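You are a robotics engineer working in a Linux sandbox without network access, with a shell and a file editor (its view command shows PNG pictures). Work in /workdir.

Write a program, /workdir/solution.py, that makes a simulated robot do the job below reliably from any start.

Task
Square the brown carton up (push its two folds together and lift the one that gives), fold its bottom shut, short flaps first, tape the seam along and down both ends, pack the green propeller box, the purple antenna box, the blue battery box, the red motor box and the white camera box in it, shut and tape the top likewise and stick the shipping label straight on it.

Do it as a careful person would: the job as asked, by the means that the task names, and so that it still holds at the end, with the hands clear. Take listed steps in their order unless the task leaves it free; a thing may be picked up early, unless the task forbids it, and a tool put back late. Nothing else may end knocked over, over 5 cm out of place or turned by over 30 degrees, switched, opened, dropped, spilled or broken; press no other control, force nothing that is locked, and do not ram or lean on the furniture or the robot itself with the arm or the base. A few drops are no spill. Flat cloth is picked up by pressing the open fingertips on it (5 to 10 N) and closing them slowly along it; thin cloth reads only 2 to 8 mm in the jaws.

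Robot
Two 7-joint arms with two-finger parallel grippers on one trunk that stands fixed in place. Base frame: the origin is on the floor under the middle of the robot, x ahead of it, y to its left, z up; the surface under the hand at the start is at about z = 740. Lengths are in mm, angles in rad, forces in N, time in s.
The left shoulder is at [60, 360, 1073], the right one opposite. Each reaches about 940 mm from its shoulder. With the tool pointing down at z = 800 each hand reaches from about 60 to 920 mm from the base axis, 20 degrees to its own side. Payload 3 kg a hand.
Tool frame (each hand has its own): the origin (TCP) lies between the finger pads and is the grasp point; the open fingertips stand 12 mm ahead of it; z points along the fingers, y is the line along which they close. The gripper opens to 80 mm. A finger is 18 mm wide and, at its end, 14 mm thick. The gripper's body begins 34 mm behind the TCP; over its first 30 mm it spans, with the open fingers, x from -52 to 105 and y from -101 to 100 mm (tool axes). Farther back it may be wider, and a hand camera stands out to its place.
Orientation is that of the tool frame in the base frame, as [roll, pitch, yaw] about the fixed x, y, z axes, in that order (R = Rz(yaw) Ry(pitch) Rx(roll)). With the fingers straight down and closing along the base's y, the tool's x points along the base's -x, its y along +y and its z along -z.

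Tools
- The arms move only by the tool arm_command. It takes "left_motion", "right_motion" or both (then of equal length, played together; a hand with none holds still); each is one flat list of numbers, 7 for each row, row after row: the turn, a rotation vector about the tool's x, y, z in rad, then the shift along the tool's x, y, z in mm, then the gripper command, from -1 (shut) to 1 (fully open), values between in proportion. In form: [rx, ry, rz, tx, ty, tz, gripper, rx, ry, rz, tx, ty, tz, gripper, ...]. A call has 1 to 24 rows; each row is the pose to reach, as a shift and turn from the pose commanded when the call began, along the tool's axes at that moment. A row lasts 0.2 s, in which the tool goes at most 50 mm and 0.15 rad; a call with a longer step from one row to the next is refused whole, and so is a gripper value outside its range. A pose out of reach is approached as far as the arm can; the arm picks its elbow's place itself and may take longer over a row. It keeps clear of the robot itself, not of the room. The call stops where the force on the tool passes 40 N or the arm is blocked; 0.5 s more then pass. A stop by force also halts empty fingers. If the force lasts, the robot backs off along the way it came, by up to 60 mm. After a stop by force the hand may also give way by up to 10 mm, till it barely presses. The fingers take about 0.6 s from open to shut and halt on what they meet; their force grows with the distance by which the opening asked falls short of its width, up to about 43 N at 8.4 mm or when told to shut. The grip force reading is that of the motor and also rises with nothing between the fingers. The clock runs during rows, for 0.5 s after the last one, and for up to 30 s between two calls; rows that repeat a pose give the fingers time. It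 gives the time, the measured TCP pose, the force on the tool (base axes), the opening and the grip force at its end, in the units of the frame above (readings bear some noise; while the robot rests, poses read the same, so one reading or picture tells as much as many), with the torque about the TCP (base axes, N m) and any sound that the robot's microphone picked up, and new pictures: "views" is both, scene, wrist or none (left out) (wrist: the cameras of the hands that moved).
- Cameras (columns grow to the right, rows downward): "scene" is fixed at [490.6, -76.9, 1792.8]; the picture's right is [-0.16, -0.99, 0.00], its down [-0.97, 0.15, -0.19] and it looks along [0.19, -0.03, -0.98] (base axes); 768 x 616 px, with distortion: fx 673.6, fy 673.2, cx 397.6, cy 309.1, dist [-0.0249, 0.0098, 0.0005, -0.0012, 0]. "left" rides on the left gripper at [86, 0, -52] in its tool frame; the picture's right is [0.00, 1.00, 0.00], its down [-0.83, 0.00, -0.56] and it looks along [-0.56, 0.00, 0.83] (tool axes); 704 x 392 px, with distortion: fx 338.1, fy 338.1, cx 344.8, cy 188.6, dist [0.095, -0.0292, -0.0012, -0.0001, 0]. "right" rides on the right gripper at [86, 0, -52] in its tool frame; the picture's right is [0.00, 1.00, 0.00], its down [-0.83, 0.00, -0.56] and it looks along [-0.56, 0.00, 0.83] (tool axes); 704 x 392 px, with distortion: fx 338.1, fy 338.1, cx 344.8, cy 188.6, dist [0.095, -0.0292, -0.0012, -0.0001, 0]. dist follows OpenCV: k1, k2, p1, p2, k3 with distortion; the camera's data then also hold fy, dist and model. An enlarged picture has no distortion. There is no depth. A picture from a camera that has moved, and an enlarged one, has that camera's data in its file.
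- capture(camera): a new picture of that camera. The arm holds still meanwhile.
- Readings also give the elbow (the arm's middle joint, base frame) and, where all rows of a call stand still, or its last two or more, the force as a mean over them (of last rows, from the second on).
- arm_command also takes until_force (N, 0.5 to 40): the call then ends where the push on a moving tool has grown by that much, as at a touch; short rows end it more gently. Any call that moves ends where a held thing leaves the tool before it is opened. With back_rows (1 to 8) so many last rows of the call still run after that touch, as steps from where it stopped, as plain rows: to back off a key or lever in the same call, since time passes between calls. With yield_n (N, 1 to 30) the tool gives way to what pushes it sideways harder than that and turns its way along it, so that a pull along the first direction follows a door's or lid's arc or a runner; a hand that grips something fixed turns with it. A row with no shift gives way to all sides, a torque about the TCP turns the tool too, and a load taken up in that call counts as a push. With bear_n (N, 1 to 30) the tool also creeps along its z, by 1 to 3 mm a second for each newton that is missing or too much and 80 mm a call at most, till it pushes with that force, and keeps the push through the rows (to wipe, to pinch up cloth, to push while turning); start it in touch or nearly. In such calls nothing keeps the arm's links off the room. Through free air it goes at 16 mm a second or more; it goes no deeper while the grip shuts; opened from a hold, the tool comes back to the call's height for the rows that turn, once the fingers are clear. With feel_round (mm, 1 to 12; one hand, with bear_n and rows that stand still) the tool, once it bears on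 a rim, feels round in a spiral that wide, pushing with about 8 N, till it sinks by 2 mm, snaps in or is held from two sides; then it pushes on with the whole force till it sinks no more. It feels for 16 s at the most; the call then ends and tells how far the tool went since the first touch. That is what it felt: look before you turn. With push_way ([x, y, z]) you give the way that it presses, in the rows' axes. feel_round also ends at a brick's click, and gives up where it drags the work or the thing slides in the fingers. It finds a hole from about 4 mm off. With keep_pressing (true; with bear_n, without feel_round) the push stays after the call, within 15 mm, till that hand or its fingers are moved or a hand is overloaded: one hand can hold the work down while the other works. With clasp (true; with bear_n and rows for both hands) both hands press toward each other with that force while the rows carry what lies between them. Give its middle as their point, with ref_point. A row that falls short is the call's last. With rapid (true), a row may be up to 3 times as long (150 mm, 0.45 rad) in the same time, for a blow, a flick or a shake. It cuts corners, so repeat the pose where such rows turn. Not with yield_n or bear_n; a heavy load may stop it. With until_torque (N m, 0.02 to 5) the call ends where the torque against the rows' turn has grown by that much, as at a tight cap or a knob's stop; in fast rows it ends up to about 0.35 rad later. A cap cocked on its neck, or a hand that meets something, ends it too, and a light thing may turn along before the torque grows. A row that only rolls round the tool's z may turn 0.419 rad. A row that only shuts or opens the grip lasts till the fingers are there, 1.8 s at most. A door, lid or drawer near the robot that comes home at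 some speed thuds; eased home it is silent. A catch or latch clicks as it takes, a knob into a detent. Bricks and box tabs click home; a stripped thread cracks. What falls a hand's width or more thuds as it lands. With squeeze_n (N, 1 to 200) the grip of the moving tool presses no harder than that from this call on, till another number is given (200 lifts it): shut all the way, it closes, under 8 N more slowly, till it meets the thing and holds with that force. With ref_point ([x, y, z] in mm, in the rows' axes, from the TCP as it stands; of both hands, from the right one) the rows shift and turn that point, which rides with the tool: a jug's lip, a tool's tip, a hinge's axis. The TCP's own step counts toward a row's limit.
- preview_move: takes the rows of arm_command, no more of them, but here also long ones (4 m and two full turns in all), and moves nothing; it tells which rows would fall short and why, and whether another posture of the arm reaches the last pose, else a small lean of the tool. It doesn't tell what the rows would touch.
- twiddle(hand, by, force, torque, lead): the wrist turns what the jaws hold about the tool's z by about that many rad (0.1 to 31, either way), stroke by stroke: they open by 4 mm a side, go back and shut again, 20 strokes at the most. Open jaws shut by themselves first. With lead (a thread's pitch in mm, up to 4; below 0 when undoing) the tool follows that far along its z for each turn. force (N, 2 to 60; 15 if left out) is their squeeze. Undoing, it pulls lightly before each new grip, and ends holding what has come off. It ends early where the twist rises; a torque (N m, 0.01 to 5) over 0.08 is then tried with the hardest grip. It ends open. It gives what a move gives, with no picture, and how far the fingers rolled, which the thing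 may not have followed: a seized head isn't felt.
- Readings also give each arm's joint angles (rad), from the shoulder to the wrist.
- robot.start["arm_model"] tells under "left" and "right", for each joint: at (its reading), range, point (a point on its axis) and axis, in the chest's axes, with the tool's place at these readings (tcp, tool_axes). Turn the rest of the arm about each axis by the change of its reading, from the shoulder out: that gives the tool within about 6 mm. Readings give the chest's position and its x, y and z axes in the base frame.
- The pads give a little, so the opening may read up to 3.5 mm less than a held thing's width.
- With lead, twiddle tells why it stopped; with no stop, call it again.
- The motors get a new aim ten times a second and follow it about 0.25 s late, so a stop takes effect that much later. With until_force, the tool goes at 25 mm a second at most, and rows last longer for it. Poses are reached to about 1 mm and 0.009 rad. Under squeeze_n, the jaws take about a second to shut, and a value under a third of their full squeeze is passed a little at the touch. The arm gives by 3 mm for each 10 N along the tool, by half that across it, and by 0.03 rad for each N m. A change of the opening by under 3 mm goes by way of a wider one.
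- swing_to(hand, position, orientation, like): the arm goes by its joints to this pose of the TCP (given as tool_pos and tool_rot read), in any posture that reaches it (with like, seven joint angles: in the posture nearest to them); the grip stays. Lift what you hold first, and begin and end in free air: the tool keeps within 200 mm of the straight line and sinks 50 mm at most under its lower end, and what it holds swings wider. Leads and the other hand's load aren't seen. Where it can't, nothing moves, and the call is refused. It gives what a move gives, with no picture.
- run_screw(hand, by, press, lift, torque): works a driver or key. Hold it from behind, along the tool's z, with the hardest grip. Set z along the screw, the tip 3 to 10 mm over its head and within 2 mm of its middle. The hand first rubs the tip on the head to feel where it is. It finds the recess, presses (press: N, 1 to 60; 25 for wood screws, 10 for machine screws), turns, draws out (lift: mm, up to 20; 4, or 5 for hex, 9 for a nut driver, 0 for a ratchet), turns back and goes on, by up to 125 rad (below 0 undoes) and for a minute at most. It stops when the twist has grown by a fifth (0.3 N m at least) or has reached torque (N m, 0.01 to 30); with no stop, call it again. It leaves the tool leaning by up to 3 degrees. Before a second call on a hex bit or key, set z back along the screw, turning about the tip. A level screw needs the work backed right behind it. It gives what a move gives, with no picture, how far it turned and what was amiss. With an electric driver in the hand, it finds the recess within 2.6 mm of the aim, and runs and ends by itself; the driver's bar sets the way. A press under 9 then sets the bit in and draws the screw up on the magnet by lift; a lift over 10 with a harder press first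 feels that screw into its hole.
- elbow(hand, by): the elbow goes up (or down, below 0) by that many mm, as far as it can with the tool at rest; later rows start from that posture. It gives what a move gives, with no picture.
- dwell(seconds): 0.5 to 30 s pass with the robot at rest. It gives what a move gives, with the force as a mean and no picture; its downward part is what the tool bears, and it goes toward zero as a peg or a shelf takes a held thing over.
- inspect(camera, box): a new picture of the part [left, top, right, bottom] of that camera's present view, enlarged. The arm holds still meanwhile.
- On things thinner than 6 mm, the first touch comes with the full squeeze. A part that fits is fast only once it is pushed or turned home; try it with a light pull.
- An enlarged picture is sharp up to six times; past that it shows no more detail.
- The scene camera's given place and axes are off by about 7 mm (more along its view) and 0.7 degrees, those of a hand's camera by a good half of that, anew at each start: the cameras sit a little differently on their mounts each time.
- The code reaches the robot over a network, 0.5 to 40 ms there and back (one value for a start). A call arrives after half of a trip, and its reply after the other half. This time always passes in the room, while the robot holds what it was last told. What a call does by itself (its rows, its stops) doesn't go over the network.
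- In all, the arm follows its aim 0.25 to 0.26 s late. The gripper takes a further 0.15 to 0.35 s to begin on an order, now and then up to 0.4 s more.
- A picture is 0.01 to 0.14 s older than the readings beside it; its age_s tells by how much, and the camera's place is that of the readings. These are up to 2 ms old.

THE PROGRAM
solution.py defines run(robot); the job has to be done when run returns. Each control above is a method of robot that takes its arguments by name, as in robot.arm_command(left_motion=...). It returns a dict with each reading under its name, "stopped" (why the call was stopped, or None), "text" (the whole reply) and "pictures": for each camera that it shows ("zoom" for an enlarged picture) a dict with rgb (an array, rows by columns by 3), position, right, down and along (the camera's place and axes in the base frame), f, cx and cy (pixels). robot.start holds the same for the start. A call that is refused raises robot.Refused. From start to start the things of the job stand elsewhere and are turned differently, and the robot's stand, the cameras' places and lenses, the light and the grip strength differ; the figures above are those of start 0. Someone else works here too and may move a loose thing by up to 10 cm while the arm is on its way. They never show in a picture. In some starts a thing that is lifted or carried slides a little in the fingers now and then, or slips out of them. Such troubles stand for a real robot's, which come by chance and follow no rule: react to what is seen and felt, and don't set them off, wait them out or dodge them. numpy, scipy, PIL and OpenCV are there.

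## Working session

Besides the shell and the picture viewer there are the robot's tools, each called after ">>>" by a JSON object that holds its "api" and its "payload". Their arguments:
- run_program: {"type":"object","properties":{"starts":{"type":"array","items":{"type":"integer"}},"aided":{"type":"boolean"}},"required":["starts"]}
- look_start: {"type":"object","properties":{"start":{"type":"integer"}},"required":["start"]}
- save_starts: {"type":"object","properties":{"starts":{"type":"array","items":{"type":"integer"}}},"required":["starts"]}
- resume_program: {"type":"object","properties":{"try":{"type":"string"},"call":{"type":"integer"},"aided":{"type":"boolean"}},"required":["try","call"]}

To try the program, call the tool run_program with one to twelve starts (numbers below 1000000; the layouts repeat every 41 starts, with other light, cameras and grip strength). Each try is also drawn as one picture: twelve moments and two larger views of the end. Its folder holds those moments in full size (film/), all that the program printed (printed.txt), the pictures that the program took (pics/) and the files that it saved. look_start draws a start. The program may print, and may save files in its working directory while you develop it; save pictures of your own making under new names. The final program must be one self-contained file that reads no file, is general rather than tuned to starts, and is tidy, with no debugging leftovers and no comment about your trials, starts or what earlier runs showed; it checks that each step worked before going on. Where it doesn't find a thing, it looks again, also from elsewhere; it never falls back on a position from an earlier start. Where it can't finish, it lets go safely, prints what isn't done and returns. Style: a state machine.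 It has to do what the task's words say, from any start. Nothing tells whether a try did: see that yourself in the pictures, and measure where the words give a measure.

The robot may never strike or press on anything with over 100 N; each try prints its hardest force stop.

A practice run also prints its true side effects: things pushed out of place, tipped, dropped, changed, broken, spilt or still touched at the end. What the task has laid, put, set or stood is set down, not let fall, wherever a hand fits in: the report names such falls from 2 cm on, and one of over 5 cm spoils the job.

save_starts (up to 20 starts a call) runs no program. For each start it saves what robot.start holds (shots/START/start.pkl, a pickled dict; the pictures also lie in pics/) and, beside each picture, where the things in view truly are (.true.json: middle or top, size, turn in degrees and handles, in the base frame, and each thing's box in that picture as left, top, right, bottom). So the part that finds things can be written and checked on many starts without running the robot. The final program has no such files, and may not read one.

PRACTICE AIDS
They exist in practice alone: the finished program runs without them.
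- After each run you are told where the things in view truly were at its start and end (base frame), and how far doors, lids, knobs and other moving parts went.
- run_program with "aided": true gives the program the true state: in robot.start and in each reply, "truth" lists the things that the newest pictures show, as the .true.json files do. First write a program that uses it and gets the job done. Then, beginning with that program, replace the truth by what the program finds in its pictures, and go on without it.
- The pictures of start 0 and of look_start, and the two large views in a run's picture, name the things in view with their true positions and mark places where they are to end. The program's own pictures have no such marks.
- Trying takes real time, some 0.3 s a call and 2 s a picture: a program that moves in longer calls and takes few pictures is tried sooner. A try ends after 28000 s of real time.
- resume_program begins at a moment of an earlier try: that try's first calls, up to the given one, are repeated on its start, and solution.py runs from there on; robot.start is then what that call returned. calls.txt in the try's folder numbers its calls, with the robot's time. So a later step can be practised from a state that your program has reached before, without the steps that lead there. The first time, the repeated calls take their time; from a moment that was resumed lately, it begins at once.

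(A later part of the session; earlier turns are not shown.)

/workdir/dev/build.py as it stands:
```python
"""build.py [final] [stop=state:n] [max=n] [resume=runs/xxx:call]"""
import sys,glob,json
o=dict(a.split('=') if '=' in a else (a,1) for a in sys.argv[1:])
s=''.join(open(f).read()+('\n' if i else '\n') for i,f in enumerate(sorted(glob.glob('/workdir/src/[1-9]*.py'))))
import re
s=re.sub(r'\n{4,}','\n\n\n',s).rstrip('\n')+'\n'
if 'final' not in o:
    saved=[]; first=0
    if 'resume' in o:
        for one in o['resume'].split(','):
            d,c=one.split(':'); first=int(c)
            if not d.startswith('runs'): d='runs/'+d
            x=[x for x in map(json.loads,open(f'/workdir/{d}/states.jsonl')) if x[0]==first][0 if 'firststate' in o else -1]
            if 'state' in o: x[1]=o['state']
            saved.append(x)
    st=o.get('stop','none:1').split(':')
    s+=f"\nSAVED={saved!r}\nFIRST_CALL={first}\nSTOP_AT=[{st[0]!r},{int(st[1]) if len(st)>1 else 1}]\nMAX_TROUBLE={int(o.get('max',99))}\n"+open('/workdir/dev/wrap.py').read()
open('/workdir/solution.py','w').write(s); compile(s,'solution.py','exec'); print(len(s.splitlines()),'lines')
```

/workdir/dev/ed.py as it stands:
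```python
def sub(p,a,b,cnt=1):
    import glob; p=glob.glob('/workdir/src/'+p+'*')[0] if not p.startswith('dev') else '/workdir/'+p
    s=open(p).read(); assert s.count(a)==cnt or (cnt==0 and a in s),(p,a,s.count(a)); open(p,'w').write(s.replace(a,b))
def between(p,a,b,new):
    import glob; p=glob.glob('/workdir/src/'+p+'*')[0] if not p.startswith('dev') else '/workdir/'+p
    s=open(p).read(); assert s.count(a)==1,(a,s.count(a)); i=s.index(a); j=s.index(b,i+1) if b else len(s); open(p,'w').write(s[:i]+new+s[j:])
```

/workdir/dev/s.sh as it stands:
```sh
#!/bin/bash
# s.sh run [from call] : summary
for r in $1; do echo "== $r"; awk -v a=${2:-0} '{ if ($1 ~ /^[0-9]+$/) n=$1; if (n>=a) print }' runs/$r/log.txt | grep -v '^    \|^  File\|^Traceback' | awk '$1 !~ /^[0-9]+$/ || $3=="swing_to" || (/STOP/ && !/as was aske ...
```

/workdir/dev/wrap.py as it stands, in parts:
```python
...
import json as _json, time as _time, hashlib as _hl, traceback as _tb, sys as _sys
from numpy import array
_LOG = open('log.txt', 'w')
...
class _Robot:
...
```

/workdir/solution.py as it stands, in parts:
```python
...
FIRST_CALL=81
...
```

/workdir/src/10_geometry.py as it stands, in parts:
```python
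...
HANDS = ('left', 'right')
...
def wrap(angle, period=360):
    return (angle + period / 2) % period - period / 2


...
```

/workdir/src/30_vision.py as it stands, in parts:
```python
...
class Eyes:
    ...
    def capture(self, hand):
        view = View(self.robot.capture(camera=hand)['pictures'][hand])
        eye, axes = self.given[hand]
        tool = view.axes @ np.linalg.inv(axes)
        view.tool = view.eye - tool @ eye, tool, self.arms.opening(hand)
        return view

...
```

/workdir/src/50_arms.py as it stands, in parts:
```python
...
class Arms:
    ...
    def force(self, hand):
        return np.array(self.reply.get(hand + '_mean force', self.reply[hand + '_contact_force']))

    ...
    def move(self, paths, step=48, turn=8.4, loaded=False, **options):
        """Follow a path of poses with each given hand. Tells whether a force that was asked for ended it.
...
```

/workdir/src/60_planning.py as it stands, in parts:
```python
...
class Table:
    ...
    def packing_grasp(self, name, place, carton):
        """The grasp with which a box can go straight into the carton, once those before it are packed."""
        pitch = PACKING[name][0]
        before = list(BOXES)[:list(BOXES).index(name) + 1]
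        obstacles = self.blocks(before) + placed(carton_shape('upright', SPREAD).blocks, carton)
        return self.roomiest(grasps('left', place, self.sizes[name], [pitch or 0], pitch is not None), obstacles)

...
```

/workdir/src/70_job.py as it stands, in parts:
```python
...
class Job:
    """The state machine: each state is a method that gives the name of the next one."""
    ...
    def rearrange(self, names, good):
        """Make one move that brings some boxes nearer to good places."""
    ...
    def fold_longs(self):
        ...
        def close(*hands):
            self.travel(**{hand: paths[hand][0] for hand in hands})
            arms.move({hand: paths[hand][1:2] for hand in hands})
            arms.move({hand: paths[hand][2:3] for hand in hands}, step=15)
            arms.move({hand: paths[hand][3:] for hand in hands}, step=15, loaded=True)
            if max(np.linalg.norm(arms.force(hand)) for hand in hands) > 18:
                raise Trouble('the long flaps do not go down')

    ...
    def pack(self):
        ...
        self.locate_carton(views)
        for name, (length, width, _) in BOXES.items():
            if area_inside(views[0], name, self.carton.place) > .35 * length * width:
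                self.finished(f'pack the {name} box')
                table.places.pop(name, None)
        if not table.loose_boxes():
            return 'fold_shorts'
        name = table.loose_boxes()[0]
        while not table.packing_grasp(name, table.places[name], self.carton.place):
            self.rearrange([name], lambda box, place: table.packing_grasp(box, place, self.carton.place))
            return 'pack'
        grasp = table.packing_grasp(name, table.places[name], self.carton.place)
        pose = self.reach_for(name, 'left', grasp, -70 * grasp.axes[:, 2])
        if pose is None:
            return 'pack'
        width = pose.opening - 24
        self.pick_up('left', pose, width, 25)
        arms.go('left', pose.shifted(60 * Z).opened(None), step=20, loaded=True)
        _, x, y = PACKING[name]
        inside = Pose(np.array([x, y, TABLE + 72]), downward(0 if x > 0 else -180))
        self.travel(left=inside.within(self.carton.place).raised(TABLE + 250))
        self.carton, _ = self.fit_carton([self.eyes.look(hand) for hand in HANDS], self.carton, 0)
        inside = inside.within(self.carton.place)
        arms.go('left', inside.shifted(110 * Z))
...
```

>>> {"api": "resume_program", "payload": {"try": "runs/048_start3", "call": 80, "aided": true}}

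```text
start 3: the program crashed; ended at 143 s after 0 calls; force stops 0; side effects: none; picture: runs/049_start3/film.png
truly, at the start (base frame, mm): brown carton middle [554.0, -208.0, 742.0], turned -163.0 degrees; green propeller box middle [689.0, -13.0, 752.0], turned -123.0 degrees; brown carton inside top [541.0, -166.0, 818.0], turned -163.0 degrees; purple antenna box middle [620.0, 94.0, 753.0], turned -82.0 degrees; blue battery box middle [452.0, -12.0, 756.0], turned 142.0 degrees; red motor box middle [441.0, 89.0, 757.0], turned 71.0 degrees; white camera box middle [520.0, 91.0, 756.0], turned 57.0 degrees; shipping label middle [804.0, 6.0, 815.0], turned -77.0 degrees; folded orange t-shirt middle [635.0, 303.0, 792.0], turned -90.0 degrees; folded orange t-shirt middle [635.0, 298.0, 771.0], turned -89.0 degrees; folded orange t-shirt middle [635.0, 303.0, 750.0], turned -91.0 degrees; brown carton back wall middle [411.0, -252.0, 751.0], turned to 178.0 degrees (shut 90.0, open 0.0); brown carton back bottom flap middle [385.0, -167.0, 751.0], turned to 0.0 degrees (shut 90.0, open 0.0); brown carton back top flap middle [437.0, -337.0, 751.0], turned to 0.0 degrees (shut 90.0, open 0.0); brown carton left wall middle [583.0, -200.0, 748.0], turned to 2.0 degrees (shut 90.0, open 0.0); brown carton front bottom flap middle [528.0, -123.0, 742.0], turned to 0.0 degrees (shut 90.0, open 0.0)
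truly, at the end (base frame, mm): brown carton middle [424.0, -245.0, 866.0], turned -64.0 degrees; green propeller box middle [689.0, -13.0, 752.0], turned -123.0 degrees; brown carton inside top [493.0, -212.0, 911.0], turned -64.0 degrees; purple antenna box middle [620.0, 94.0, 753.0], turned -82.0 degrees; blue battery box middle [326.0, 106.0, 756.0], turned 135.0 degrees; red motor box middle [442.0, 94.0, 757.0], turned 71.0 degrees; shipping label middle [804.0, 6.0, 815.0], turned -77.0 degrees; brown carton left bottom flap middle [447.0, -117.0, 951.0], turned to 0.0 degrees (shut 90.0, open 0.0); brown carton right bottom flap middle [540.0, -309.0, 951.0], turned to 0.0 degrees (shut 90.0, open 0.0); brown carton front bottom flap middle [424.0, -245.0, 955.0], turned to 0.3 degrees (shut 90.0, open 0.0); brown carton back bottom flap middle [564.0, -181.0, 955.0], turned to 0.0 degrees (shut 90.0, open 0.0); brown carton left wall middle [447.0, -117.0, 866.0], turned to 88.8 degrees (shut 90.0, open 0.0); brown carton right wall middle [540.0, -309.0, 866.0], turned to 88.8 degrees (shut 90.0, open 0.0); brown carton back wall middle [564.0, -181.0, 866.0], turned to 91.2 degrees (shut 90.0, open 0.0); red tape gun middle [581.0, -494.0, 769.0], turned -2.0 degrees; brown carton left top flap middle [447.0, -117.0, 782.0], turned to 0.0 degrees (shut 90.0, open 0.0)
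truly, parts that move: brown carton back wall turns from 90 (shut) to 0 (open) degrees: 178 at the start, 72 to 178 on the way, 91.2 at the end; brown carton back bottom flap turns from 90 (shut) to 0 (open) degrees: 0 at the start, 0 to 0 on the way, 0 at the end; brown carton back top flap turns from 90 (shut) to 0 (open) degrees: 0 at the start, -0.3 to 0 on the way, -0.3 at the end; brown carton left wall turns from 90 (shut) to 0 (open) degrees: 2 at the start, 2 to 108 on the way, 88.8 at the end; brown carton front bottom flap turns from 90 (shut) to 0 (open) degrees: 0 at the start, 0 to 0.3 on the way, 0.3 at the end; brown carton left top flap turns from 90 (shut) to 0 (open) degrees: 0 at the start, 0 to 0 on the way, 0 at the end; brown carton front top flap turns from 90 (shut) to 0 (open) degrees: 0 at the start, 0 to 0.9 on the way, 0.9 at the end; brown carton left bottom flap turns from 90 (shut) to 0 (open) degrees: 0 at the start, 0 to 0 on the way, 0 at the end
Traceback (most recent call last):
  File "solution.py", line 2145, in run
    SAVED = min(SAVED, key=lambda x: sum(np.linalg.norm(eval(x[2])['arms']['aim'][h].point - robot.start[h + '_tool_pos']) for h in HANDS)); FIRST_CALL = SAVED[0]
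  File "solution.py", line 2145, in <lambda>
    SAVED = min(SAVED, key=lambda x: sum(np.linalg.norm(eval(x[2])['arms']['aim'][h].point - robot.start[h + '_tool_pos']) for h in HANDS)); FIRST_CALL = SAVED[0]
                                     ~~~^^^^^^^^^^^^^^^^^^^^^^^^^^^^^^^^^^^^^^^^^^^^^^^^^^^^^^^^^^^^^^^^^^^^^^^^^^^^^^^^^^^^^^^^^^^^^^^^^^
  File "solution.py", line 2145, in <genexpr>
    SAVED = min(SAVED, key=lambda x: sum(np.linalg.norm(eval(x[2])['arms']['aim'][h].point - robot.start[h + '_tool_pos']) for h in HANDS)); FIRST_CALL = SAVED[0]
                                                        ~~~~^^^^^^
  File "<string>", line 5, in <module>
NameError: name 'float32' is not defined. Did you mean: 'float'?
```

```bash
cd /workdir; ls runs | tail -3; bash dev/s.sh 049_start3
```

```text
048_start21
048_start3
049_start3
== 049_start3
```

```bash
cd /workdir; sed -i 's/^from numpy import array$/from numpy import array, float32, float64/' dev/wrap.py; python dev/build.py max=0 stop=take_gun:1 resume=048_start3:80,048_start10:81; python - <<'EOF'
import runpy,json
g=runpy.run_path('solution.py')
for x in g['SAVED']: d=eval(x[2],g); print(x[0],x[1],d['job']['carton'])
EOF
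```

```text
2153 lines
80 fold_shorts Carton(attitude='inverted', place=Place(x=np.float64(489.32500000000005), y=np.float64(-215.4), yaw=np.float64(115.07817137711757)), flaps=(np.float64(-1.7166666666666672), np.float64(-3.9666666666666677), np.float64(-0.7866666666666671), np.float64(-1.8266666666666673)), skew=np.float64(-0.02666666666666695))
81 fold_shorts Carton(attitude='inverted', place=Place(x=np.float64(500.875), y=np.float64(-112.12500000000001), yaw=np.float64(119.80117168113802)), flaps=(np.float64(-1.056666666666667), np.float64(-1.1900000000000002), np.float64(-0.723333333333334), np.float64(-1.686666666666667)), skew=np.float64(-1.1916666666666669))
```

>>> {"api": "resume_program", "payload": {"try": "runs/048_start3", "call": 80, "aided": true}}

```text
start 3: the program crashed; ended at 143 s after 0 calls; force stops 0; side effects: none; picture: runs/050_start3/film.png
truly, at the start (base frame, mm): brown carton middle [554.0, -208.0, 742.0], turned -163.0 degrees; green propeller box middle [689.0, -13.0, 752.0], turned -123.0 degrees; brown carton inside top [541.0, -166.0, 818.0], turned -163.0 degrees; purple antenna box middle [620.0, 94.0, 753.0], turned -82.0 degrees; blue battery box middle [452.0, -12.0, 756.0], turned 142.0 degrees; red motor box middle [441.0, 89.0, 757.0], turned 71.0 degrees; white camera box middle [520.0, 91.0, 756.0], turned 57.0 degrees; shipping label middle [804.0, 6.0, 815.0], turned -77.0 degrees; folded orange t-shirt middle [635.0, 303.0, 792.0], turned -90.0 degrees; folded orange t-shirt middle [635.0, 298.0, 771.0], turned -89.0 degrees; folded orange t-shirt middle [635.0, 303.0, 750.0], turned -91.0 degrees; brown carton back wall middle [411.0, -252.0, 751.0], turned to 178.0 degrees (shut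 90.0, open 0.0); brown carton back bottom flap middle [385.0, -167.0, 751.0], turned to 0.0 degrees (shut 90.0, open 0.0); brown carton back top flap middle [437.0, -337.0, 751.0], turned to 0.0 degrees (shut 90.0, open 0.0); brown carton left wall middle [583.0, -200.0, 748.0], turned to 2.0 degrees (shut 90.0, open 0.0); brown carton front bottom flap middle [528.0, -123.0, 742.0], turned to 0.0 degrees (shut 90.0, open 0.0)
truly, at the end (base frame, mm): brown carton middle [424.0, -245.0, 866.0], turned -64.0 degrees; green propeller box middle [689.0, -13.0, 752.0], turned -123.0 degrees; brown carton inside top [493.0, -212.0, 911.0], turned -64.0 degrees; blue battery box middle [326.0, 106.0, 756.0], turned 135.0 degrees; red motor box middle [442.0, 94.0, 757.0], turned 71.0 degrees; shipping label middle [804.0, 6.0, 815.0], turned -77.0 degrees; brown carton left bottom flap middle [447.0, -117.0, 951.0], turned to 0.0 degrees (shut 90.0, open 0.0); brown carton right bottom flap middle [540.0, -309.0, 951.0], turned to 0.0 degrees (shut 90.0, open 0.0); brown carton front bottom flap middle [424.0, -245.0, 955.0], turned to 0.3 degrees (shut 90.0, open 0.0); brown carton back bottom flap middle [564.0, -181.0, 955.0], turned to 0.0 degrees (shut 90.0, open 0.0); brown carton left wall middle [447.0, -117.0, 866.0], turned to 88.8 degrees (shut 90.0, open 0.0); brown carton right wall middle [540.0, -309.0, 866.0], turned to 88.8 degrees (shut 90.0, open 0.0); brown carton back wall middle [564.0, -181.0, 866.0], turned to 91.2 degrees (shut 90.0, open 0.0); red tape gun middle [581.0, -494.0, 769.0], turned -2.0 degrees; brown carton left top flap middle [447.0, -117.0, 782.0], turned to 0.0 degrees (shut 90.0, open 0.0); brown carton right top flap middle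 [540.0, -309.0, 782.0], turned to 0.0 degrees (shut 90.0, open 0.0)
truly, parts that move: brown carton back wall turns from 90 (shut) to 0 (open) degrees: 178 at the start, 91.2 to 178 on the way, 91.2 at the end; brown carton back bottom flap turns from 90 (shut) to 0 (open) degrees: 0 at the start, 0 to 0 on the way, 0 at the end; brown carton back top flap turns from 90 (shut) to 0 (open) degrees: 0 at the start, 0 to 0 on the way, 0 at the end; brown carton left wall turns from 90 (shut) to 0 (open) degrees: 2 at the start, 2 to 88.8 on the way, 88.8 at the end; brown carton front bottom flap turns from 90 (shut) to 0 (open) degrees: 0 at the start, 0 to 0.3 on the way, 0.3 at the end; brown carton left bottom flap turns from 90 (shut) to 0 (open) degrees: 0 at the start, 0 to 0 on the way, 0 at the end; brown carton right bottom flap turns from 90 (shut) to 0 (open) degrees: 0 at the start, 0 to 0 on the way, 0 at the end; brown carton right wall turns from 90 (shut) to 0 (open) degrees: 88.8 at the start, 88.8 to 88.8 on the way, 88.8 at the end
Traceback (most recent call last):
  File "solution.py", line 2146, in run
    r = _Robot(robot); j = r.job = Job(r)
                                   ~~~^^^
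  File "solution.py", line 1443, in __init__
    self.eyes = Eyes(robot, self.arms)
                ~~~~^^^^^^^^^^^^^^^^^^
  File "solution.py", line 729, in __init__
    view, tool = View(robot.start['pictures'][hand]), arms.pose(hand)
                      ~~~~~~~~~~~~~~~~~~~~~~~^^^^^^
KeyError: 'left'
```

```bash
cd /workdir; bash dev/s.sh 050_start3
```

```text
== 050_start3
```

```bash
cd /workdir; python - <<'EOF'
s=open('/workdir/dev/wrap.py').read()
s=s.replace('''    r = _Robot(robot); j = r.job = Job(r)
''','''        for h in HANDS: robot.start.setdefault('pictures', {})[h] = robot.capture(camera=h)['pictures'][h]
        FIRST_CALL += 2
    r = _Robot(robot); j = r.job = Job(r)
''')
open('/workdir/dev/wrap.py','w').write(s)
EOF
python dev/build.py max=0 stop=take_gun:1 resume=048_start3:80,048_start10:81; sed -n '/^class Eyes/,/^def /p' src/30_vision.py
```

```text
2155 lines
class Eyes:
    """Takes pictures and keeps what is known of the cameras: their true mounting and the table's colour in each."""

    def __init__(self, robot, arms):
        self.robot, self.arms = robot, arms
        self.mounts = {hand: (np.eye(3), np.zeros(3)) for hand in HANDS}
        self.wood = {}
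        self.given = {}             # each camera's stated place and axes, in its tool's frame
        for hand in HANDS:
            view, tool = View(robot.start['pictures'][hand]), arms.pose(hand)
            self.given[hand] = (view.eye - tool.point) @ tool.axes, tool.axes.T @ view.axes

    def capture(self, hand):
        view = View(self.robot.capture(camera=hand)['pictures'][hand])
        eye, axes = self.given[hand]
        tool = view.axes @ np.linalg.inv(axes)
        view.tool = view.eye - tool @ eye, tool, self.arms.opening(hand)
        return view

    def look(self, hand):
        view = self.capture(hand)
        origin, axes, opening = view.tool
        view.wood = self.wood.get(hand, view.wood)
        view.remount(*self.mounts[hand])
        view.cover([block.carried(origin, axes) for block in finger_blocks(opening)])
        return view

    def mount(self, hand):
        """Correct a hand camera's place by its view of the open fingers. Tells whether they were seen well."""
        view = self.capture(hand)
        origin, axes, _ = view.tool
        shift, roll, evidence = calibrate(view, *view.tool)
        if evidence > .35:
            eye, turn = (view.eye - origin) @ axes, rot(view.axes[:, 2] @ axes, roll)
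            self.mounts[hand] = turn, shift + eye - turn @ eye
        return evidence > .35

    def trim(self, hand, views, shape, place):
        """Correct the camera's remaining tilt, in these views too: the last two must agree on a flat thing's place."""
        fits = [refine(lambda: shape, [view], place) for view in views[-2:]]
        if min(fit.edges for fit in fits) < .4 or min(fit.seen for fit in fits) < .45:
            return
        point = place(z=TABLE + 10)
        drifts = []
        for view in views[-2:]:
            moves = np.cross(view.axes.T[:2], point - view.tool[0])
            ray = point - view.eye
            drifts.append((moves - np.outer(moves[:, 2], ray / ray[2]))[:, :2].T)
        tilt = np.linalg.solve(drifts[0] - drifts[1], fits[1].place.xy - fits[0].place.xy)
        if np.linalg.norm(tilt) < .03:
            turn = Rotation.from_rotvec(views[0].axes[:, :2] @ tilt @ views[0].tool[1]).as_matrix()
            self.mounts[hand] = tuple(turn @ part for part in self.mounts[hand])
            for view in views:
                view.remount(turn, np.zeros(3))

    def learn_wood(self, camera, views):
        points = np.array([(x, y, TABLE) for x in range(420, 800, 10) for y in range(-650, 300, 10)], float)
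        tones = [view.tones_at(points)[:, view.valid[view.index(view.project(points))]] for view in views]
        self.wood[camera] = np.median(np.hstack(tones), axis=1)
        for view in views:
            view.wood = self.wood[camera]
```

>>> {"api": "resume_program", "payload": {"try": "runs/048_start3", "call": 80, "aided": true}}

```text
start 3: the program ran to its end; ended at 211 s after 34 calls; force stops 0; side effects: order back bottom is still touched; order front bottom is still touched; picture: runs/051_start3/film.png
truly, at the start (base frame, mm): brown carton middle [554.0, -208.0, 742.0], turned -163.0 degrees; green propeller box middle [689.0, -13.0, 752.0], turned -123.0 degrees; brown carton inside top [541.0, -166.0, 818.0], turned -163.0 degrees; purple antenna box middle [620.0, 94.0, 753.0], turned -82.0 degrees; blue battery box middle [452.0, -12.0, 756.0], turned 142.0 degrees; red motor box middle [441.0, 89.0, 757.0], turned 71.0 degrees; white camera box middle [520.0, 91.0, 756.0], turned 57.0 degrees; shipping label middle [804.0, 6.0, 815.0], turned -77.0 degrees; folded orange t-shirt middle [635.0, 303.0, 792.0], turned -90.0 degrees; folded orange t-shirt middle [635.0, 298.0, 771.0], turned -89.0 degrees; folded orange t-shirt middle [635.0, 303.0, 750.0], turned -91.0 degrees; brown carton back wall middle [411.0, -252.0, 751.0], turned to 178.0 degrees (shut 90.0, open 0.0); brown carton back bottom flap middle [385.0, -167.0, 751.0], turned to 0.0 degrees (shut 90.0, open 0.0); brown carton back top flap middle [437.0, -337.0, 751.0], turned to 0.0 degrees (shut 90.0, open 0.0); brown carton left wall middle [583.0, -200.0, 748.0], turned to 2.0 degrees (shut 90.0, open 0.0); brown carton front bottom flap middle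 [528.0, -123.0, 742.0], turned to 0.0 degrees (shut 90.0, open 0.0)
truly, at the end (base frame, mm): brown carton middle [465.0, -149.0, 866.0], turned -155.0 degrees; green propeller box middle [689.0, -13.0, 752.0], turned -123.0 degrees; brown carton inside top [497.0, -219.0, 911.0], turned -155.0 degrees; purple antenna box middle [620.0, 94.0, 753.0], turned -82.0 degrees; blue battery box middle [326.0, 106.0, 756.0], turned 135.0 degrees; red motor box middle [442.0, 94.0, 757.0], turned 71.0 degrees; white camera box middle [520.0, 91.0, 756.0], turned 57.0 degrees; shipping label middle [804.0, 6.0, 815.0], turned -77.0 degrees; brown carton right bottom flap middle [432.0, -250.0, 910.0], turned to 94.1 degrees (shut 90.0, open 0.0); brown carton back bottom flap middle [507.0, -257.0, 917.0], turned to 89.6 degrees (shut 90.0, open 0.0); brown carton front bottom flap middle [481.0, -184.0, 917.0], turned to 89.7 degrees (shut 90.0, open 0.0); brown carton back wall middle [523.0, -291.0, 866.0], turned to 92.6 degrees (shut 90.0, open 0.0); brown carton left bottom flap middle [556.0, -190.0, 911.0], turned to 93.1 degrees (shut 90.0, open 0.0); brown carton right top flap middle [397.0, -265.0, 781.0], turned to 0.0 degrees (shut 90.0, open 0.0); brown carton back top flap middle [522.0, -289.0, 778.0], turned to 4.4 degrees (shut 90.0, open 0.0); brown carton front top flap middle [465.0, -149.0, 778.0], turned to -0.1 degrees (shut 90.0, open 0.0)
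truly, parts that move: brown carton back wall turns from 90 (shut) to 0 (open) degrees: 178 at the start, 91 to 178 on the way, 92.6 at the end; brown carton back bottom flap turns from 90 (shut) to 0 (open) degrees: 0 at the start, -0.4 to 90.4 on the way, 89.6 at the end; brown carton back top flap turns from 90 (shut) to 0 (open) degrees: 0 at the start, 0 to 7 on the way, 4.4 at the end; brown carton left wall turns from 90 (shut) to 0 (open) degrees: 2 at the start, 2 to 89 on the way, 87.4 at the end; brown carton front bottom flap turns from 90 (shut) to 0 (open) degrees: 0 at the start, 0 to 89.8 on the way, 89.7 at the end; brown carton left bottom flap turns from 90 (shut) to 0 (open) degrees: 0 at the start, 0 to 172 on the way, 93.1 at the end; brown carton right bottom flap turns from 90 (shut) to 0 (open) degrees: 0 at the start, 0 to 172 on the way, 94.1 at the end; brown carton right wall turns from 90 (shut) to 0 (open) degrees: 88.8 at the start, 87.4 to 89 on the way, 87.4 at the end
end t 211 calls 114
```

```bash
cd /workdir; bash dev/s.sh 051_start3
```

```text
== 051_start3
@fold_shorts 82 t 0; FIT inv [495.2,-212.4,115.4] [95,93,1,-1] sk1 ev 0.55 cpu 2 true y-64 t90 mid[493,-213.5] bw=91.7 lbf=93.2 lw=88.3 rbf=94.2 rw=88.3
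@turn 91 t 164; FIT inv [493.6,-215.4,24.9] [96,94,0,-1] sk4 ev 0.56 cpu 2 true y-155 t90 mid[492,-214.5] bw=92.6 lbf=93.2 lw=87.4 rbf=94.1 rw=87.4
@turn 102 t 185; @fold_longs 102 t 185; 
```

```bash
cd /workdir; cat > /tmp/e.py <<'EOF'
exec(open('dev/ed.py').read())
sub('70',"""            arms.move({hand: paths[hand][3:] for hand in hands}, step=15, loaded=True)
            if max(np.linalg.norm(arms.force(hand)) for hand in hands) > 18:
""","""            if arms.move({hand: paths[hand][3:] for hand in hands}, step=15, loaded=True, until_force=22):
""")
sub('70',"""        while not table.packing_grasp(name, table.places[name], self.carton.place):
            self.rearrange([name], lambda box, place: table.packing_grasp(box, place, self.carton.place))
            return 'pack'
        grasp = table.packing_grasp(name, table.places[name], self.carton.place)
""","""        grasp = table.packing_grasp(name, table.places[name], self.carton.place)
        if not grasp:
            self.rearrange([name], lambda box, place: table.packing_grasp(box, place, self.carton.place))
            return 'pack'
""")
EOF
python /tmp/e.py; python dev/build.py max=2; cat src/60_planning.py
```

```text
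2154 lines

# ---------------------------------------------------------------- planning

WORK_POSES, TAPING_POSES = work_poses()
SPREAD = (0, 0, -75, -75)       # the top flaps during packing
# Per box: the pitch at which it is taken by its end (None: upright, in the middle), and the hand's x and y in the
# carton. The two long boxes go on the floor and the others on top of them, where the fingers can set them down.
PACKING = {'green': (24, 34, -26), 'purple': (28, 28, 26), 'blue': (None, 12, 26),
           'red': (None, 25, -24), 'white': (None, -25, -25)}
Move = namedtuple('Move', 'name hand lifted pose place')


class Table:
    """What stands where, and the places and grasps that follow from it."""

    def __init__(self):
        self.edge = None
        self.shapes = {'gun': gun_shape(), 'feeder': feeder_shape(), 'board': board_shape(), 'shirts': shirts_shape()}
        self.sizes = dict(BOXES)
        self.places = {}
        self.spot = None            # where the carton is worked on

    def shape(self, name):
        return self.shapes.get(name) or box_shape(name, self.sizes[name])

    def hull(self, name):
        return placed(self.shape(name).hull, self.places[name])

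    def blocks(self, without=()):
        return [block for name in self.places if name not in without for block in self.hull(name)]

    def fixtures(self, without=()):
        return self.blocks((*BOXES, *without))

    def loose_boxes(self):
        return [name for name in BOXES if name in self.places]

    def work_balls(self):
        """The room that the hands, the gun and the carton need, in the frame of the spot."""
        hands = balls_along(WORK_POSES['left'] + WORK_POSES['right'])
        turning = np.column_stack([circle(0, 0, TABLE + 5, 138, 30), np.zeros(30)])
        floor = np.array([(x, y, TABLE + 5, 20) for x in range(-100, 101, 40) for y in range(-70, 71, 35)])
        gun = np.vstack([balls_along(p.opened(22) for p in TAPING_POSES)] + [gun_balls(p) for p in TAPING_POSES])
        return np.vstack([hands, turning, floor]), gun

    def choose_spot(self):
        """The place for the carton with the most room and reach to spare."""
        hands, gun = self.work_balls()
        pinch = label_pinch_pose().within(self.places['feeder'])
        pinch = balls_along([pinch, pinch.back(50)])
        shut = [Block.spanning((-109, 109), (-79, 79), (TABLE, top_of('upright')))]
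        filling = [Pose(np.array([x, -26, TABLE + 72]), downward(180 * (x < 0))) for x in (-35, 35)]
        fixtures, but_gun = self.fixtures(), self.fixtures(['gun'])

        def spare(spot):
            reach = [reach_left('right', p.within(spot)) for p in TAPING_POSES + WORK_POSES['right'][-3:]]
            reach += [reach_left('left', p.within(spot)) for p in filling]
            rooms = [min(reach) - 5, 478 - max(reach), spot.x - 130 - self.edge]
            if min(rooms) > -10:
                rooms += [clearance(balls_within(hands, spot), fixtures), clearance(balls_within(gun, spot), but_gun),
                          clearance(pinch, placed(shut, spot))]
            return -np.log(np.exp(-np.array(rooms) / 8).sum()) * 8 - 100 * (len(rooms) == 3) - abs(spot.yaw - 10) / 5

        spots = itertools.product(range(490, 611, 12), range(-290, -30, 15), range(-5, 31, 5))
        self.spot = max((Place(*spot) for spot in spots), key=spare)
        return spare(self.spot)

    def squaring_balls(self):
        """The room needed to square the carton and to clasp it, in the flat carton's frame."""
        poses = [pose for hand in HANDS for pose in squaring_path(hand)[::4] + [fold_pose(hand, 2, 0, -12)]]
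        poses += [clasp_pose(hand, half, TABLE + 120, -45).shifted(62 * Y) for hand in HANDS for half in (105, 140)]
        return np.vstack([balls_along(poses), block_balls(flat_shape().hull)])

    def choose_squaring_place(self):
        balls, fixtures = self.squaring_balls(), self.fixtures()

        def worth(place):
            room = min(clearance(balls_within(balls, place), fixtures), place.x - self.edge - 85, 25)
            return room - (place.gap(Place(max(self.spot.x - 60, 480), self.spot.y - 50, 0)) + 4 * abs(place.yaw)) / 15

        places = itertools.product(range(440, 581, 20), range(-350, -49, 15), (-16, -8, 0, 8, 16))
        return max((Place(*place) for place in places), key=worth)

    @staticmethod
    def sweep(route):
        rim = block_balls(flat_shape().hull, 20)
        rim = rim[rim[:, 2] > TABLE + 10]
        return np.vstack([balls_within(rim, a.toward(b, share)) for a, b in zip(route, route[1:])
                          for share in np.linspace(0, 1, 2 + int(a.gap(b) / 15 + abs(a.yaw - b.yaw) / 4))])

    def choose_route(self, start, goal):
        """A way to slide the flat carton that touches no fixture and few boxes."""
        start = start._replace(yaw=goal.yaw + wrap(start.yaw - goal.yaw))
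        fixtures = self.fixtures()

        def cost(route):
            balls = self.sweep(route)
            struck = sum(clearance(balls, self.hull(name)) < 8 for name in self.loose_boxes())
            length = sum(a.gap(b) for a, b in zip(route, route[1:]))
            return 20 * max(0, 8 - clearance(balls, fixtures)) + 10 * struck + length / 25

        routes = [[start, goal]]
        for x, y in itertools.product((-50, 0, 50), (-50, 0, 50, 100)):
            middle = Place(max(goal.x + x, self.edge + 75), goal.y + y, 0)
            routes.append([start, middle._replace(yaw=start.yaw), middle._replace(yaw=goal.yaw), goal])
        return min(routes, key=cost)

    @staticmethod
    def roomiest(options, obstacles):
        """The best of some ways to take hold of a thing, or None if none is free."""
        best, most = None, -np.inf
        for pose, awkward in sorted(options, key=lambda option: option[1]):
            if 15 - awkward > most:
                balls = balls_along([pose, pose.back(30), pose.back(70), pose.shifted(40 * Z), pose.shifted(90 * Z)])
                room = min(clearance(balls, obstacles), np.min(balls[:, 2] - balls[:, 3]) - TABLE, 15)
                if room > 4 and room - awkward > most:
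                    best, most = pose, room - awkward
        return best

    def packing_grasp(self, name, place, carton):
        """The grasp with which a box can go straight into the carton, once those before it are packed."""
        pitch = PACKING[name][0]
        before = list(BOXES)[:list(BOXES).index(name) + 1]
        obstacles = self.blocks(before) + placed(carton_shape('upright', SPREAD).blocks, carton)
        return self.roomiest(grasps('left', place, self.sizes[name], [pitch or 0], pitch is not None), obstacles)

    def lifting_grasp(self, hand, name, place, obstacles):
        return self.roomiest(grasps(hand, place, self.sizes[name], (0, 15, -15, 30, -30, 45, -45), False), obstacles)

    def rim(self, name, place):
        return block_balls(placed(self.shape(name).hull, place), 12)

    def lifts(self, hand, name, obstacles, good):
        """Moves that lift a box to a good, free place."""
        here = self.places[name]
        grasp = self.lifting_grasp(hand, name, here, obstacles)
        if grasp is None:
            return
        places = [Place(x, y, here.yaw + azimuth - azimuth_of(grasp.axes)) for azimuth in (45, 0, -45, -90, -135, -180)
                  for x in np.arange(max(self.edge + 70, 330), self.edge + 420, 25)
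                  for y in np.arange(self.spot.y + 125, self.places['shirts'].y + 130, 25)]
        for place in sorted(places, key=lambda p: p.gap(here) + abs(wrap(p.yaw - here.yaw)) / 2):
            pose = grasp.carried(here, place)
            if (within_reach(hand, pose, pose.back(70)) and clearance(self.rim(name, place), obstacles) > 45
                    and clearance(balls_along([pose, pose.back(50)]), obstacles) > 10 and good(place)):
                yield Move(name, hand, True, grasp, place)

    def drags(self, hand, name, obstacles, good):
        """Moves that draw a box along the table to a good place, by a fingertip on its top."""
        here = self.places[name]
        least = min(clearance(self.rim(name, here), obstacles) - 1, 8)
        options = [option for option in presses(hand, here, self.sizes[name]) if self.roomiest([option], obstacles)]
        for length, way in itertools.product((35, 60, 100, 150, 200) if options else (), circle(0, 0, 0, 1, 16)):
            track = [Place(*(here() + way * d)[:2], here.yaw) for d in np.linspace(length, 0, length // 12)]
            if (track[0].x > self.edge + 60 and clearance(self.rim(name, track[0]), obstacles) > 12
                    and clearance(np.vstack([self.rim(name, p) for p in track]), obstacles) > least and good(track[0])):
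                for pose, _ in sorted(options, key=lambda option: option[1]):
                    path = [pose.carried(here, place) for place in track]
                    if within_reach(hand, path[0]) and clearance(balls_along(path[::2]), obstacles) > 4:
                        yield Move(name, hand, False, pose.shifted(-3 * way), track[0])

    def rearrangement(self, names, good, carton):
        """A move that brings one of some boxes to a good place.

        Failing that, it brings one to where the left hand can lift it, or else takes a neighbour away.
        """
        obstacles = {name: self.blocks([name]) + carton for name in self.loose_boxes()}

        def liftable(name, place):
            return self.lifting_grasp('left', name, place, obstacles[name])

        def gap(place):
            return min(place.gap(self.places[name]) for name in names)

        def aside(name, place):
            return gap(place) > 190 and good(name, place)

        stuck = [name for name in names if not liftable(name, self.places[name])]
        neighbours = [name for name in obstacles if 0 < gap(self.places[name]) < 170]
        neighbours.sort(key=lambda name: gap(self.places[name]))
        for goal, chosen in ((good, names), (liftable, stuck), (aside, neighbours)):
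            for means, hand, name in itertools.product((self.lifts, self.drags), HANDS, chosen):
                for move in means(hand, name, obstacles[name], functools.partial(goal, name)):
                    return move
        raise Trouble('found no way to move the box that is ' + ' or '.join(names))

    def far_boxes(self):
        return [name for name in self.loose_boxes()
                if not any(grasps('left', self.places[name], self.sizes[name], (0, 15, -15), False))]
```

>>> {"api": "run_program", "payload": {"starts": [3,10,17,0], "aided": true}}

```text
start 3: the program ran to its end; ended at 442 s after 217 calls; force stops 1, the hardest at 40 N; side effects: order back bottom is still touched; picture: runs/052_start3/film.png
truly, at the start (base frame, mm): brown carton middle [554.0, -208.0, 742.0], turned -163.0 degrees; green propeller box middle [689.0, -13.0, 752.0], turned -123.0 degrees; brown carton inside top [541.0, -166.0, 818.0], turned -163.0 degrees; purple antenna box middle [620.0, 94.0, 753.0], turned -82.0 degrees; blue battery box middle [452.0, -12.0, 756.0], turned 142.0 degrees; red motor box middle [441.0, 89.0, 757.0], turned 71.0 degrees; white camera box middle [520.0, 91.0, 756.0], turned 57.0 degrees; shipping label middle [804.0, 6.0, 815.0], turned -77.0 degrees; folded orange t-shirt middle [635.0, 303.0, 792.0], turned -90.0 degrees; folded orange t-shirt middle [635.0, 298.0, 771.0], turned -89.0 degrees; folded orange t-shirt middle [635.0, 303.0, 750.0], turned -91.0 degrees; brown carton back wall middle [411.0, -252.0, 751.0], turned to 178.0 degrees (shut 90.0, open 0.0); brown carton back bottom flap middle [385.0, -167.0, 751.0], turned to 0.0 degrees (shut 90.0, open 0.0); brown carton back top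 flap middle [437.0, -337.0, 751.0], turned to 0.0 degrees (shut 90.0, open 0.0); brown carton left wall middle [583.0, -200.0, 748.0], turned to 2.0 degrees (shut 90.0, open 0.0); brown carton front bottom flap middle [528.0, -123.0, 742.0], turned to 0.0 degrees (shut 90.0, open 0.0)
truly, at the end (base frame, mm): brown carton middle [333.0, -202.0, 866.0], turned -150.0 degrees; green propeller box middle [689.0, -13.0, 752.0], turned -123.0 degrees; brown carton inside top [372.0, -268.0, 911.0], turned -150.0 degrees; purple antenna box middle [620.0, 94.0, 753.0], turned -82.0 degrees; blue battery box middle [327.0, 106.0, 756.0], turned 135.0 degrees; red motor box middle [406.0, 184.0, 757.0], turned 45.0 degrees; white camera box middle [520.0, 91.0, 756.0], turned 57.0 degrees; shipping label middle [804.0, 6.0, 815.0], turned -77.0 degrees; brown carton left bottom flap middle [427.0, -233.0, 911.0], turned to 92.6 degrees (shut 90.0, open 0.0); brown carton left wall middle [461.0, -215.0, 866.0], turned to 87.4 degrees (shut 90.0, open 0.0); brown carton back bottom flap middle [386.0, -304.0, 917.0], turned to 90.3 degrees (shut 90.0, open 0.0); brown carton front bottom flap middle [352.0, -235.0, 917.0], turned to 90.2 degrees (shut 90.0, open 0.0); brown carton back wall middle [405.0, -337.0, 866.0], turned to 92.6 degrees (shut 90.0, open 0.0); brown carton left top flap middle [461.0, -215.0, 781.0], turned to 0.0 degrees (shut 90.0, open 0.0); brown carton front top flap middle [333.0, -201.0, 778.0], turned to -0.3 degrees (shut 90.0, open 0.0); red tape gun middle [582.0, -492.0, 769.0], turned -2.0 degrees
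truly, parts that move: brown carton back wall turns from 90 (shut) to 0 (open) degrees: 178 at the start, 78.6 to 178 on the way, 92.6 at the end; brown carton back bottom flap turns from 90 (shut) to 0 (open) degrees: 0 at the start, -0.2 to 90.4 on the way, 90.3 at the end; brown carton back top flap turns from 90 (shut) to 0 (open) degrees: 0 at the start, -0.3 to 1.5 on the way, 1.4 at the end; brown carton left wall turns from 90 (shut) to 0 (open) degrees: 2 at the start, 2 to 101.4 on the way, 87.4 at the end; brown carton front bottom flap turns from 90 (shut) to 0 (open) degrees: 0 at the start, 0 to 90.4 on the way, 90.2 at the end; brown carton left top flap turns from 90 (shut) to 0 (open) degrees: 0 at the start, 0 to 0 on the way, 0 at the end; brown carton front top flap turns from 90 (shut) to 0 (open) degrees: 0 at the start, -0.6 to 2.5 on the way, -0.3 at the end; brown carton right top flap turns from 90 (shut) to 0 (open) degrees: -0 at the start, -0 to -0 on the way, -0 at the end
tape: the roller did not meet the carton
tape: stopped in row 3 (right hand): the force on the tool passed its limit at 40 N (the readings are from after the stop); the commanded pose is now the measured one
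dev stop: fold_longs the left hand fell 34 mm short call 217
end t 442 calls 217

start 10: the program ran to its end; ended at 406 s after 192 calls; force stops 0; side effects: order back bottom is still touched; order front bottom is still touched; order gun is still touched; picture: runs/052_start10/film.png
truly, at the start (base frame, mm): brown carton middle [606.0, -146.0, 742.0], turned -83.0 degrees; green propeller box middle [439.0, 158.0, 752.0], turned -68.0 degrees; brown carton inside top [562.0, -151.0, 818.0], turned -83.0 degrees; purple antenna box middle [574.0, 217.0, 753.0], turned 83.0 degrees; blue battery box middle [684.0, 34.0, 756.0], turned 32.0 degrees; red motor box middle [686.0, 132.0, 757.0], turned 99.0 degrees; white camera box middle [535.0, 108.0, 756.0], turned 104.0 degrees; shipping label middle [799.0, 154.0, 815.0], turned -75.0 degrees; folded orange t-shirt middle [685.0, 403.0, 792.0], turned -90.0 degrees; folded orange t-shirt middle [685.0, 398.0, 771.0], turned -89.0 degrees; folded orange t-shirt middle [685.0, 404.0, 750.0], turned -91.0 degrees; brown carton back bottom flap middle [536.0, -305.0, 751.0], turned to 0.0 degrees (shut 90.0, open 0.0); brown carton front bottom flap middle [518.0, -156.0, 742.0], turned to 0.0 degrees (shut 90.0, open 0.0); brown carton left bottom flap middle [519.0, -126.0, 748.0], turned to 0.0 degrees (shut 90.0, open 0.0); label feeder middle [831.0, 163.0, 777.0], turned -75.0 degrees; brown carton right bottom flap middle [543.0, -335.0, 744.0], turned to -0.0 degrees (shut 90.0, open 0.0)
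truly, at the end (base frame, mm): brown carton middle [506.0, -36.0, 866.0], turned -150.0 degrees; green propeller box middle [439.0, 158.0, 752.0], turned -68.0 degrees; brown carton inside top [544.0, -103.0, 911.0], turned -150.0 degrees; purple antenna box middle [574.0, 217.0, 753.0], turned 83.0 degrees; blue battery box middle [684.0, 34.0, 756.0], turned 32.0 degrees; red motor box middle [686.0, 132.0, 757.0], turned 99.0 degrees; shipping label middle [799.0, 154.0, 815.0], turned -75.0 degrees; brown carton right bottom flap middle [483.0, -140.0, 911.0], turned to 93.5 degrees (shut 90.0, open 0.0); red tape gun middle [726.0, -371.0, 1081.0], turned -10.0 degrees; brown carton right wall middle [449.0, -158.0, 866.0], turned to 87.4 degrees (shut 90.0, open 0.0); brown carton back bottom flap middle [558.0, -139.0, 917.0], turned to 90.1 degrees (shut 90.0, open 0.0); brown carton front bottom flap middle [525.0, -69.0, 917.0], turned to 90.4 degrees (shut 90.0, open 0.0); brown carton back wall middle [577.0, -172.0, 866.0], turned to 92.6 degrees (shut 90.0, open 0.0); brown carton left bottom flap middle [600.0, -68.0, 911.0], turned to 92.6 degrees (shut 90.0, open 0.0); brown carton back top flap middle [577.0, -171.0, 778.0], turned to 2.2 degrees (shut 90.0, open 0.0); brown carton front top flap middle [506.0, -36.0, 778.0], turned to -0.7 degrees (shut 90.0, open 0.0)
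truly, parts that move: brown carton back bottom flap turns from 90 (shut) to 0 (open) degrees: 0 at the start, -0.2 to 90.4 on the way, 90.1 at the end; brown carton front bottom flap turns from 90 (shut) to 0 (open) degrees: 0 at the start, 0 to 90.4 on the way, 90.4 at the end; brown carton left bottom flap turns from 90 (shut) to 0 (open) degrees: 0 at the start, 0 to 172 on the way, 92.6 at the end; brown carton right bottom flap turns from 90 (shut) to 0 (open) degrees: -0 at the start, -0 to 172 on the way, 93.5 at the end; brown carton back wall turns from 90 (shut) to 0 (open) degrees: 178 at the start, 75.4 to 178 on the way, 92.6 at the end; brown carton right wall turns from 90 (shut) to 0 (open) degrees: 2 at the start, 2 to 104.6 on the way, 87.4 at the end; brown carton back top flap turns from 90 (shut) to 0 (open) degrees: 0 at the start, 0 to 3.5 on the way, 2.2 at the end; brown carton right top flap turns from 90 (shut) to 0 (open) degrees: -0 at the start, -0 to -0 on the way, -0 at the end
fold_longs: the left hand fell 40 mm short
fold_longs: the left hand fell 41 mm short
dev stop: tape the right hand fell 399 mm short call 192
end t 406 calls 192

start 17: the program ran to its end; ended at 370 s after 199 calls; force stops 0; side effects: order back bottom is still touched; order front bottom is still touched; order gun is still touched; picture: runs/052_start17/film.png
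truly, at the start (base frame, mm): brown carton middle [580.0, -109.0, 742.0], turned -110.0 degrees; green propeller box middle [504.0, 88.0, 752.0], turned -18.0 degrees; brown carton inside top [538.0, -93.0, 818.0], turned -110.0 degrees; purple antenna box middle [589.0, 206.0, 753.0], turned -1.0 degrees; blue battery box middle [767.0, 91.0, 756.0], turned -18.0 degrees; red motor box middle [648.0, 109.0, 757.0], turned -122.0 degrees; white camera box middle [525.0, 191.0, 756.0], turned 155.0 degrees; shipping label middle [841.0, 127.0, 815.0], turned -92.0 degrees; brown carton front top flap middle [664.0, -139.0, 742.0], turned to 0.0 degrees (shut 90.0, open 0.0); brown carton left top flap middle [670.0, -110.0, 748.0], turned to 0.0 degrees (shut 90.0, open 0.0); brown carton back top flap middle [612.0, -280.0, 751.0], turned to 0.0 degrees (shut 90.0, open 0.0); folded orange t-shirt middle [685.0, 403.0, 792.0], turned -90.0 degrees; brown carton left wall middle [591.0, -80.0, 748.0], turned to 2.0 degrees (shut 90.0, open 0.0); brown carton back wall middle [528.0, -249.0, 751.0], turned to 178.0 degrees (shut 90.0, open 0.0); folded orange t-shirt middle [685.0, 398.0, 771.0], turned -89.0 degrees; folded orange t-shirt middle [685.0, 404.0, 750.0], turned -91.0 degrees
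truly, at the end (base frame, mm): brown carton middle [460.0, -134.0, 866.0], turned -154.0 degrees; green propeller box middle [437.0, 97.0, 752.0], turned -45.0 degrees; brown carton inside top [494.0, -203.0, 911.0], turned -154.0 degrees; purple antenna box middle [589.0, 206.0, 753.0], turned -1.0 degrees; blue battery box middle [767.0, 91.0, 756.0], turned -18.0 degrees; red motor box middle [648.0, 109.0, 757.0], turned -122.0 degrees; white camera box middle [525.0, 191.0, 756.0], turned 155.0 degrees; shipping label middle [841.0, 127.0, 815.0], turned -92.0 degrees; brown carton right bottom flap middle [430.0, -237.0, 908.0], turned to 98.0 degrees (shut 90.0, open 0.0); red tape gun middle [790.0, -474.0, 1061.0], turned -1.0 degrees; brown carton back bottom flap middle [506.0, -241.0, 917.0], turned to 90.4 degrees (shut 90.0, open 0.0); brown carton front bottom flap middle [477.0, -169.0, 917.0], turned to 90.5 degrees (shut 90.0, open 0.0); brown carton back wall middle [523.0, -275.0, 866.0], turned to 92.6 degrees (shut 90.0, open 0.0); brown carton left bottom flap middle [553.0, -172.0, 908.0], turned to 97.9 degrees (shut 90.0, open 0.0); brown carton back top flap middle [522.0, -273.0, 778.0], turned to 3.1 degrees (shut 90.0, open 0.0); brown carton front top flap middle [460.0, -134.0, 778.0], turned to -1.0 degrees (shut 90.0, open 0.0)
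truly, parts that move: brown carton front top flap turns from 90 (shut) to 0 (open) degrees: 0 at the start, -2 to 1.1 on the way, -1 at the end; brown carton left top flap turns from 90 (shut) to 0 (open) degrees: 0 at the start, 0 to 0 on the way, 0 at the end; brown carton back top flap turns from 90 (shut) to 0 (open) degrees: 0 at the start, 0 to 5.1 on the way, 3.1 at the end; brown carton left wall turns from 90 (shut) to 0 (open) degrees: 2 at the start, 2 to 105 on the way, 87.4 at the end; brown carton back wall turns from 90 (shut) to 0 (open) degrees: 178 at the start, 75 to 178 on the way, 92.6 at the end; brown carton right wall turns from 90 (shut) to 0 (open) degrees: 2 at the start, 2 to 105 on the way, 87.4 at the end; brown carton right top flap turns from 90 (shut) to 0 (open) degrees: -0 at the start, -0 to -0 on the way, 0 at the end; brown carton back bottom flap turns from 90 (shut) to 0 (open) degrees: 0 at the start, -1.4 to 90.5 on the way, 90.4 at the end
tape: the right hand fell 393 mm short
tape: the right hand fell 393 mm short
dev stop: tape the right hand fell 398 mm short call 199
end t 370 calls 199

start 0: the program ran to its end; ended at 366 s after 192 calls; force stops 0; side effects: order back bottom is still touched; order front bottom is still touched; order gun is still touched; picture: runs/052_start0/film.png
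truly, at the start (base frame, mm): brown carton middle [650.0, -162.0, 742.0], turned -128.0 degrees; green propeller box middle [511.0, 104.0, 752.0], turned -103.0 degrees; brown carton inside top [615.0, -135.0, 818.0], turned -128.0 degrees; purple antenna box middle [674.0, 130.0, 753.0], turned -96.0 degrees; blue battery box middle [669.0, 35.0, 756.0], turned 96.0 degrees; red motor box middle [537.0, 28.0, 757.0], turned -108.0 degrees; white camera box middle [785.0, 22.0, 756.0], turned -177.0 degrees; shipping label middle [879.0, 70.0, 815.0], turned -98.0 degrees; brown carton back wall middle [559.0, -281.0, 751.0], turned to 178.0 degrees (shut 90.0, open 0.0); brown carton back bottom flap middle [488.0, -226.0, 751.0], turned to 0.0 degrees (shut 90.0, open 0.0); brown carton back top flap middle [629.0, -335.0, 751.0], turned to 0.0 degrees (shut 90.0, open 0.0); brown carton front bottom flap middle [580.0, -108.0, 742.0], turned to 0.0 degrees (shut 90.0, open 0.0); brown carton left wall middle [669.0, -138.0, 748.0], turned to 2.0 degrees (shut 90.0, open 0.0); brown carton left bottom flap middle [601.0, -86.0, 748.0], turned to 0.0 degrees (shut 90.0, open 0.0); brown carton front top flap middle [721.0, -216.0, 742.0], turned to 0.0 degrees (shut 90.0, open 0.0); brown carton left top flap middle [736.0, -190.0, 748.0], turned to 0.0 degrees (shut 90.0, open 0.0)
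truly, at the end (base frame, mm): brown carton middle [473.0, -48.0, 866.0], turned -150.0 degrees; green propeller box middle [511.0, 104.0, 752.0], turned -103.0 degrees; brown carton inside top [511.0, -115.0, 911.0], turned -150.0 degrees; purple antenna box middle [674.0, 130.0, 753.0], turned -96.0 degrees; blue battery box middle [669.0, 35.0, 756.0], turned 96.0 degrees; red motor box middle [535.0, 190.0, 757.0], turned -90.0 degrees; white camera box middle [785.0, 22.0, 756.0], turned -177.0 degrees; shipping label middle [879.0, 70.0, 815.0], turned -98.0 degrees; brown carton right bottom flap middle [450.0, -152.0, 911.0], turned to 93.6 degrees (shut 90.0, open 0.0); red tape gun middle [716.0, -365.0, 1086.0], turned -13.0 degrees; brown carton back bottom flap middle [525.0, -152.0, 917.0], turned to 90.0 degrees (shut 90.0, open 0.0); brown carton front bottom flap middle [492.0, -81.0, 917.0], turned to 90.4 degrees (shut 90.0, open 0.0); brown carton back wall middle [544.0, -185.0, 866.0], turned to 92.6 degrees (shut 90.0, open 0.0); brown carton left bottom flap middle [567.0, -81.0, 911.0], turned to 92.8 degrees (shut 90.0, open 0.0); brown carton front top flap middle [473.0, -48.0, 778.0], turned to -0.5 degrees (shut 90.0, open 0.0); brown carton left wall middle [601.0, -63.0, 866.0], turned to 87.4 degrees (shut 90.0, open 0.0)
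truly, parts that move: brown carton back wall turns from 90 (shut) to 0 (open) degrees: 178 at the start, 74.9 to 178 on the way, 92.6 at the end; brown carton back bottom flap turns from 90 (shut) to 0 (open) degrees: 0 at the start, -1 to 90.4 on the way, 90 at the end; brown carton back top flap turns from 90 (shut) to 0 (open) degrees: 0 at the start, 0 to 3.5 on the way, 2.3 at the end; brown carton front bottom flap turns from 90 (shut) to 0 (open) degrees: 0 at the start, -0.8 to 90.4 on the way, 90.4 at the end; brown carton left wall turns from 90 (shut) to 0 (open) degrees: 2 at the start, 2 to 105.1 on the way, 87.4 at the end; brown carton left bottom flap turns from 90 (shut) to 0 (open) degrees: 0 at the start, 0 to 172 on the way, 92.8 at the end; brown carton front top flap turns from 90 (shut) to 0 (open) degrees: 0 at the start, -3.4 to 1.3 on the way, -0.5 at the end; brown carton left top flap turns from 90 (shut) to 0 (open) degrees: 0 at the start, 0 to 0 on the way, 0 at the end
tape: the right hand fell 380 mm short
tape: the right hand fell 384 mm short
dev stop: tape the right hand fell 378 mm short call 192
end t 366 calls 192
```

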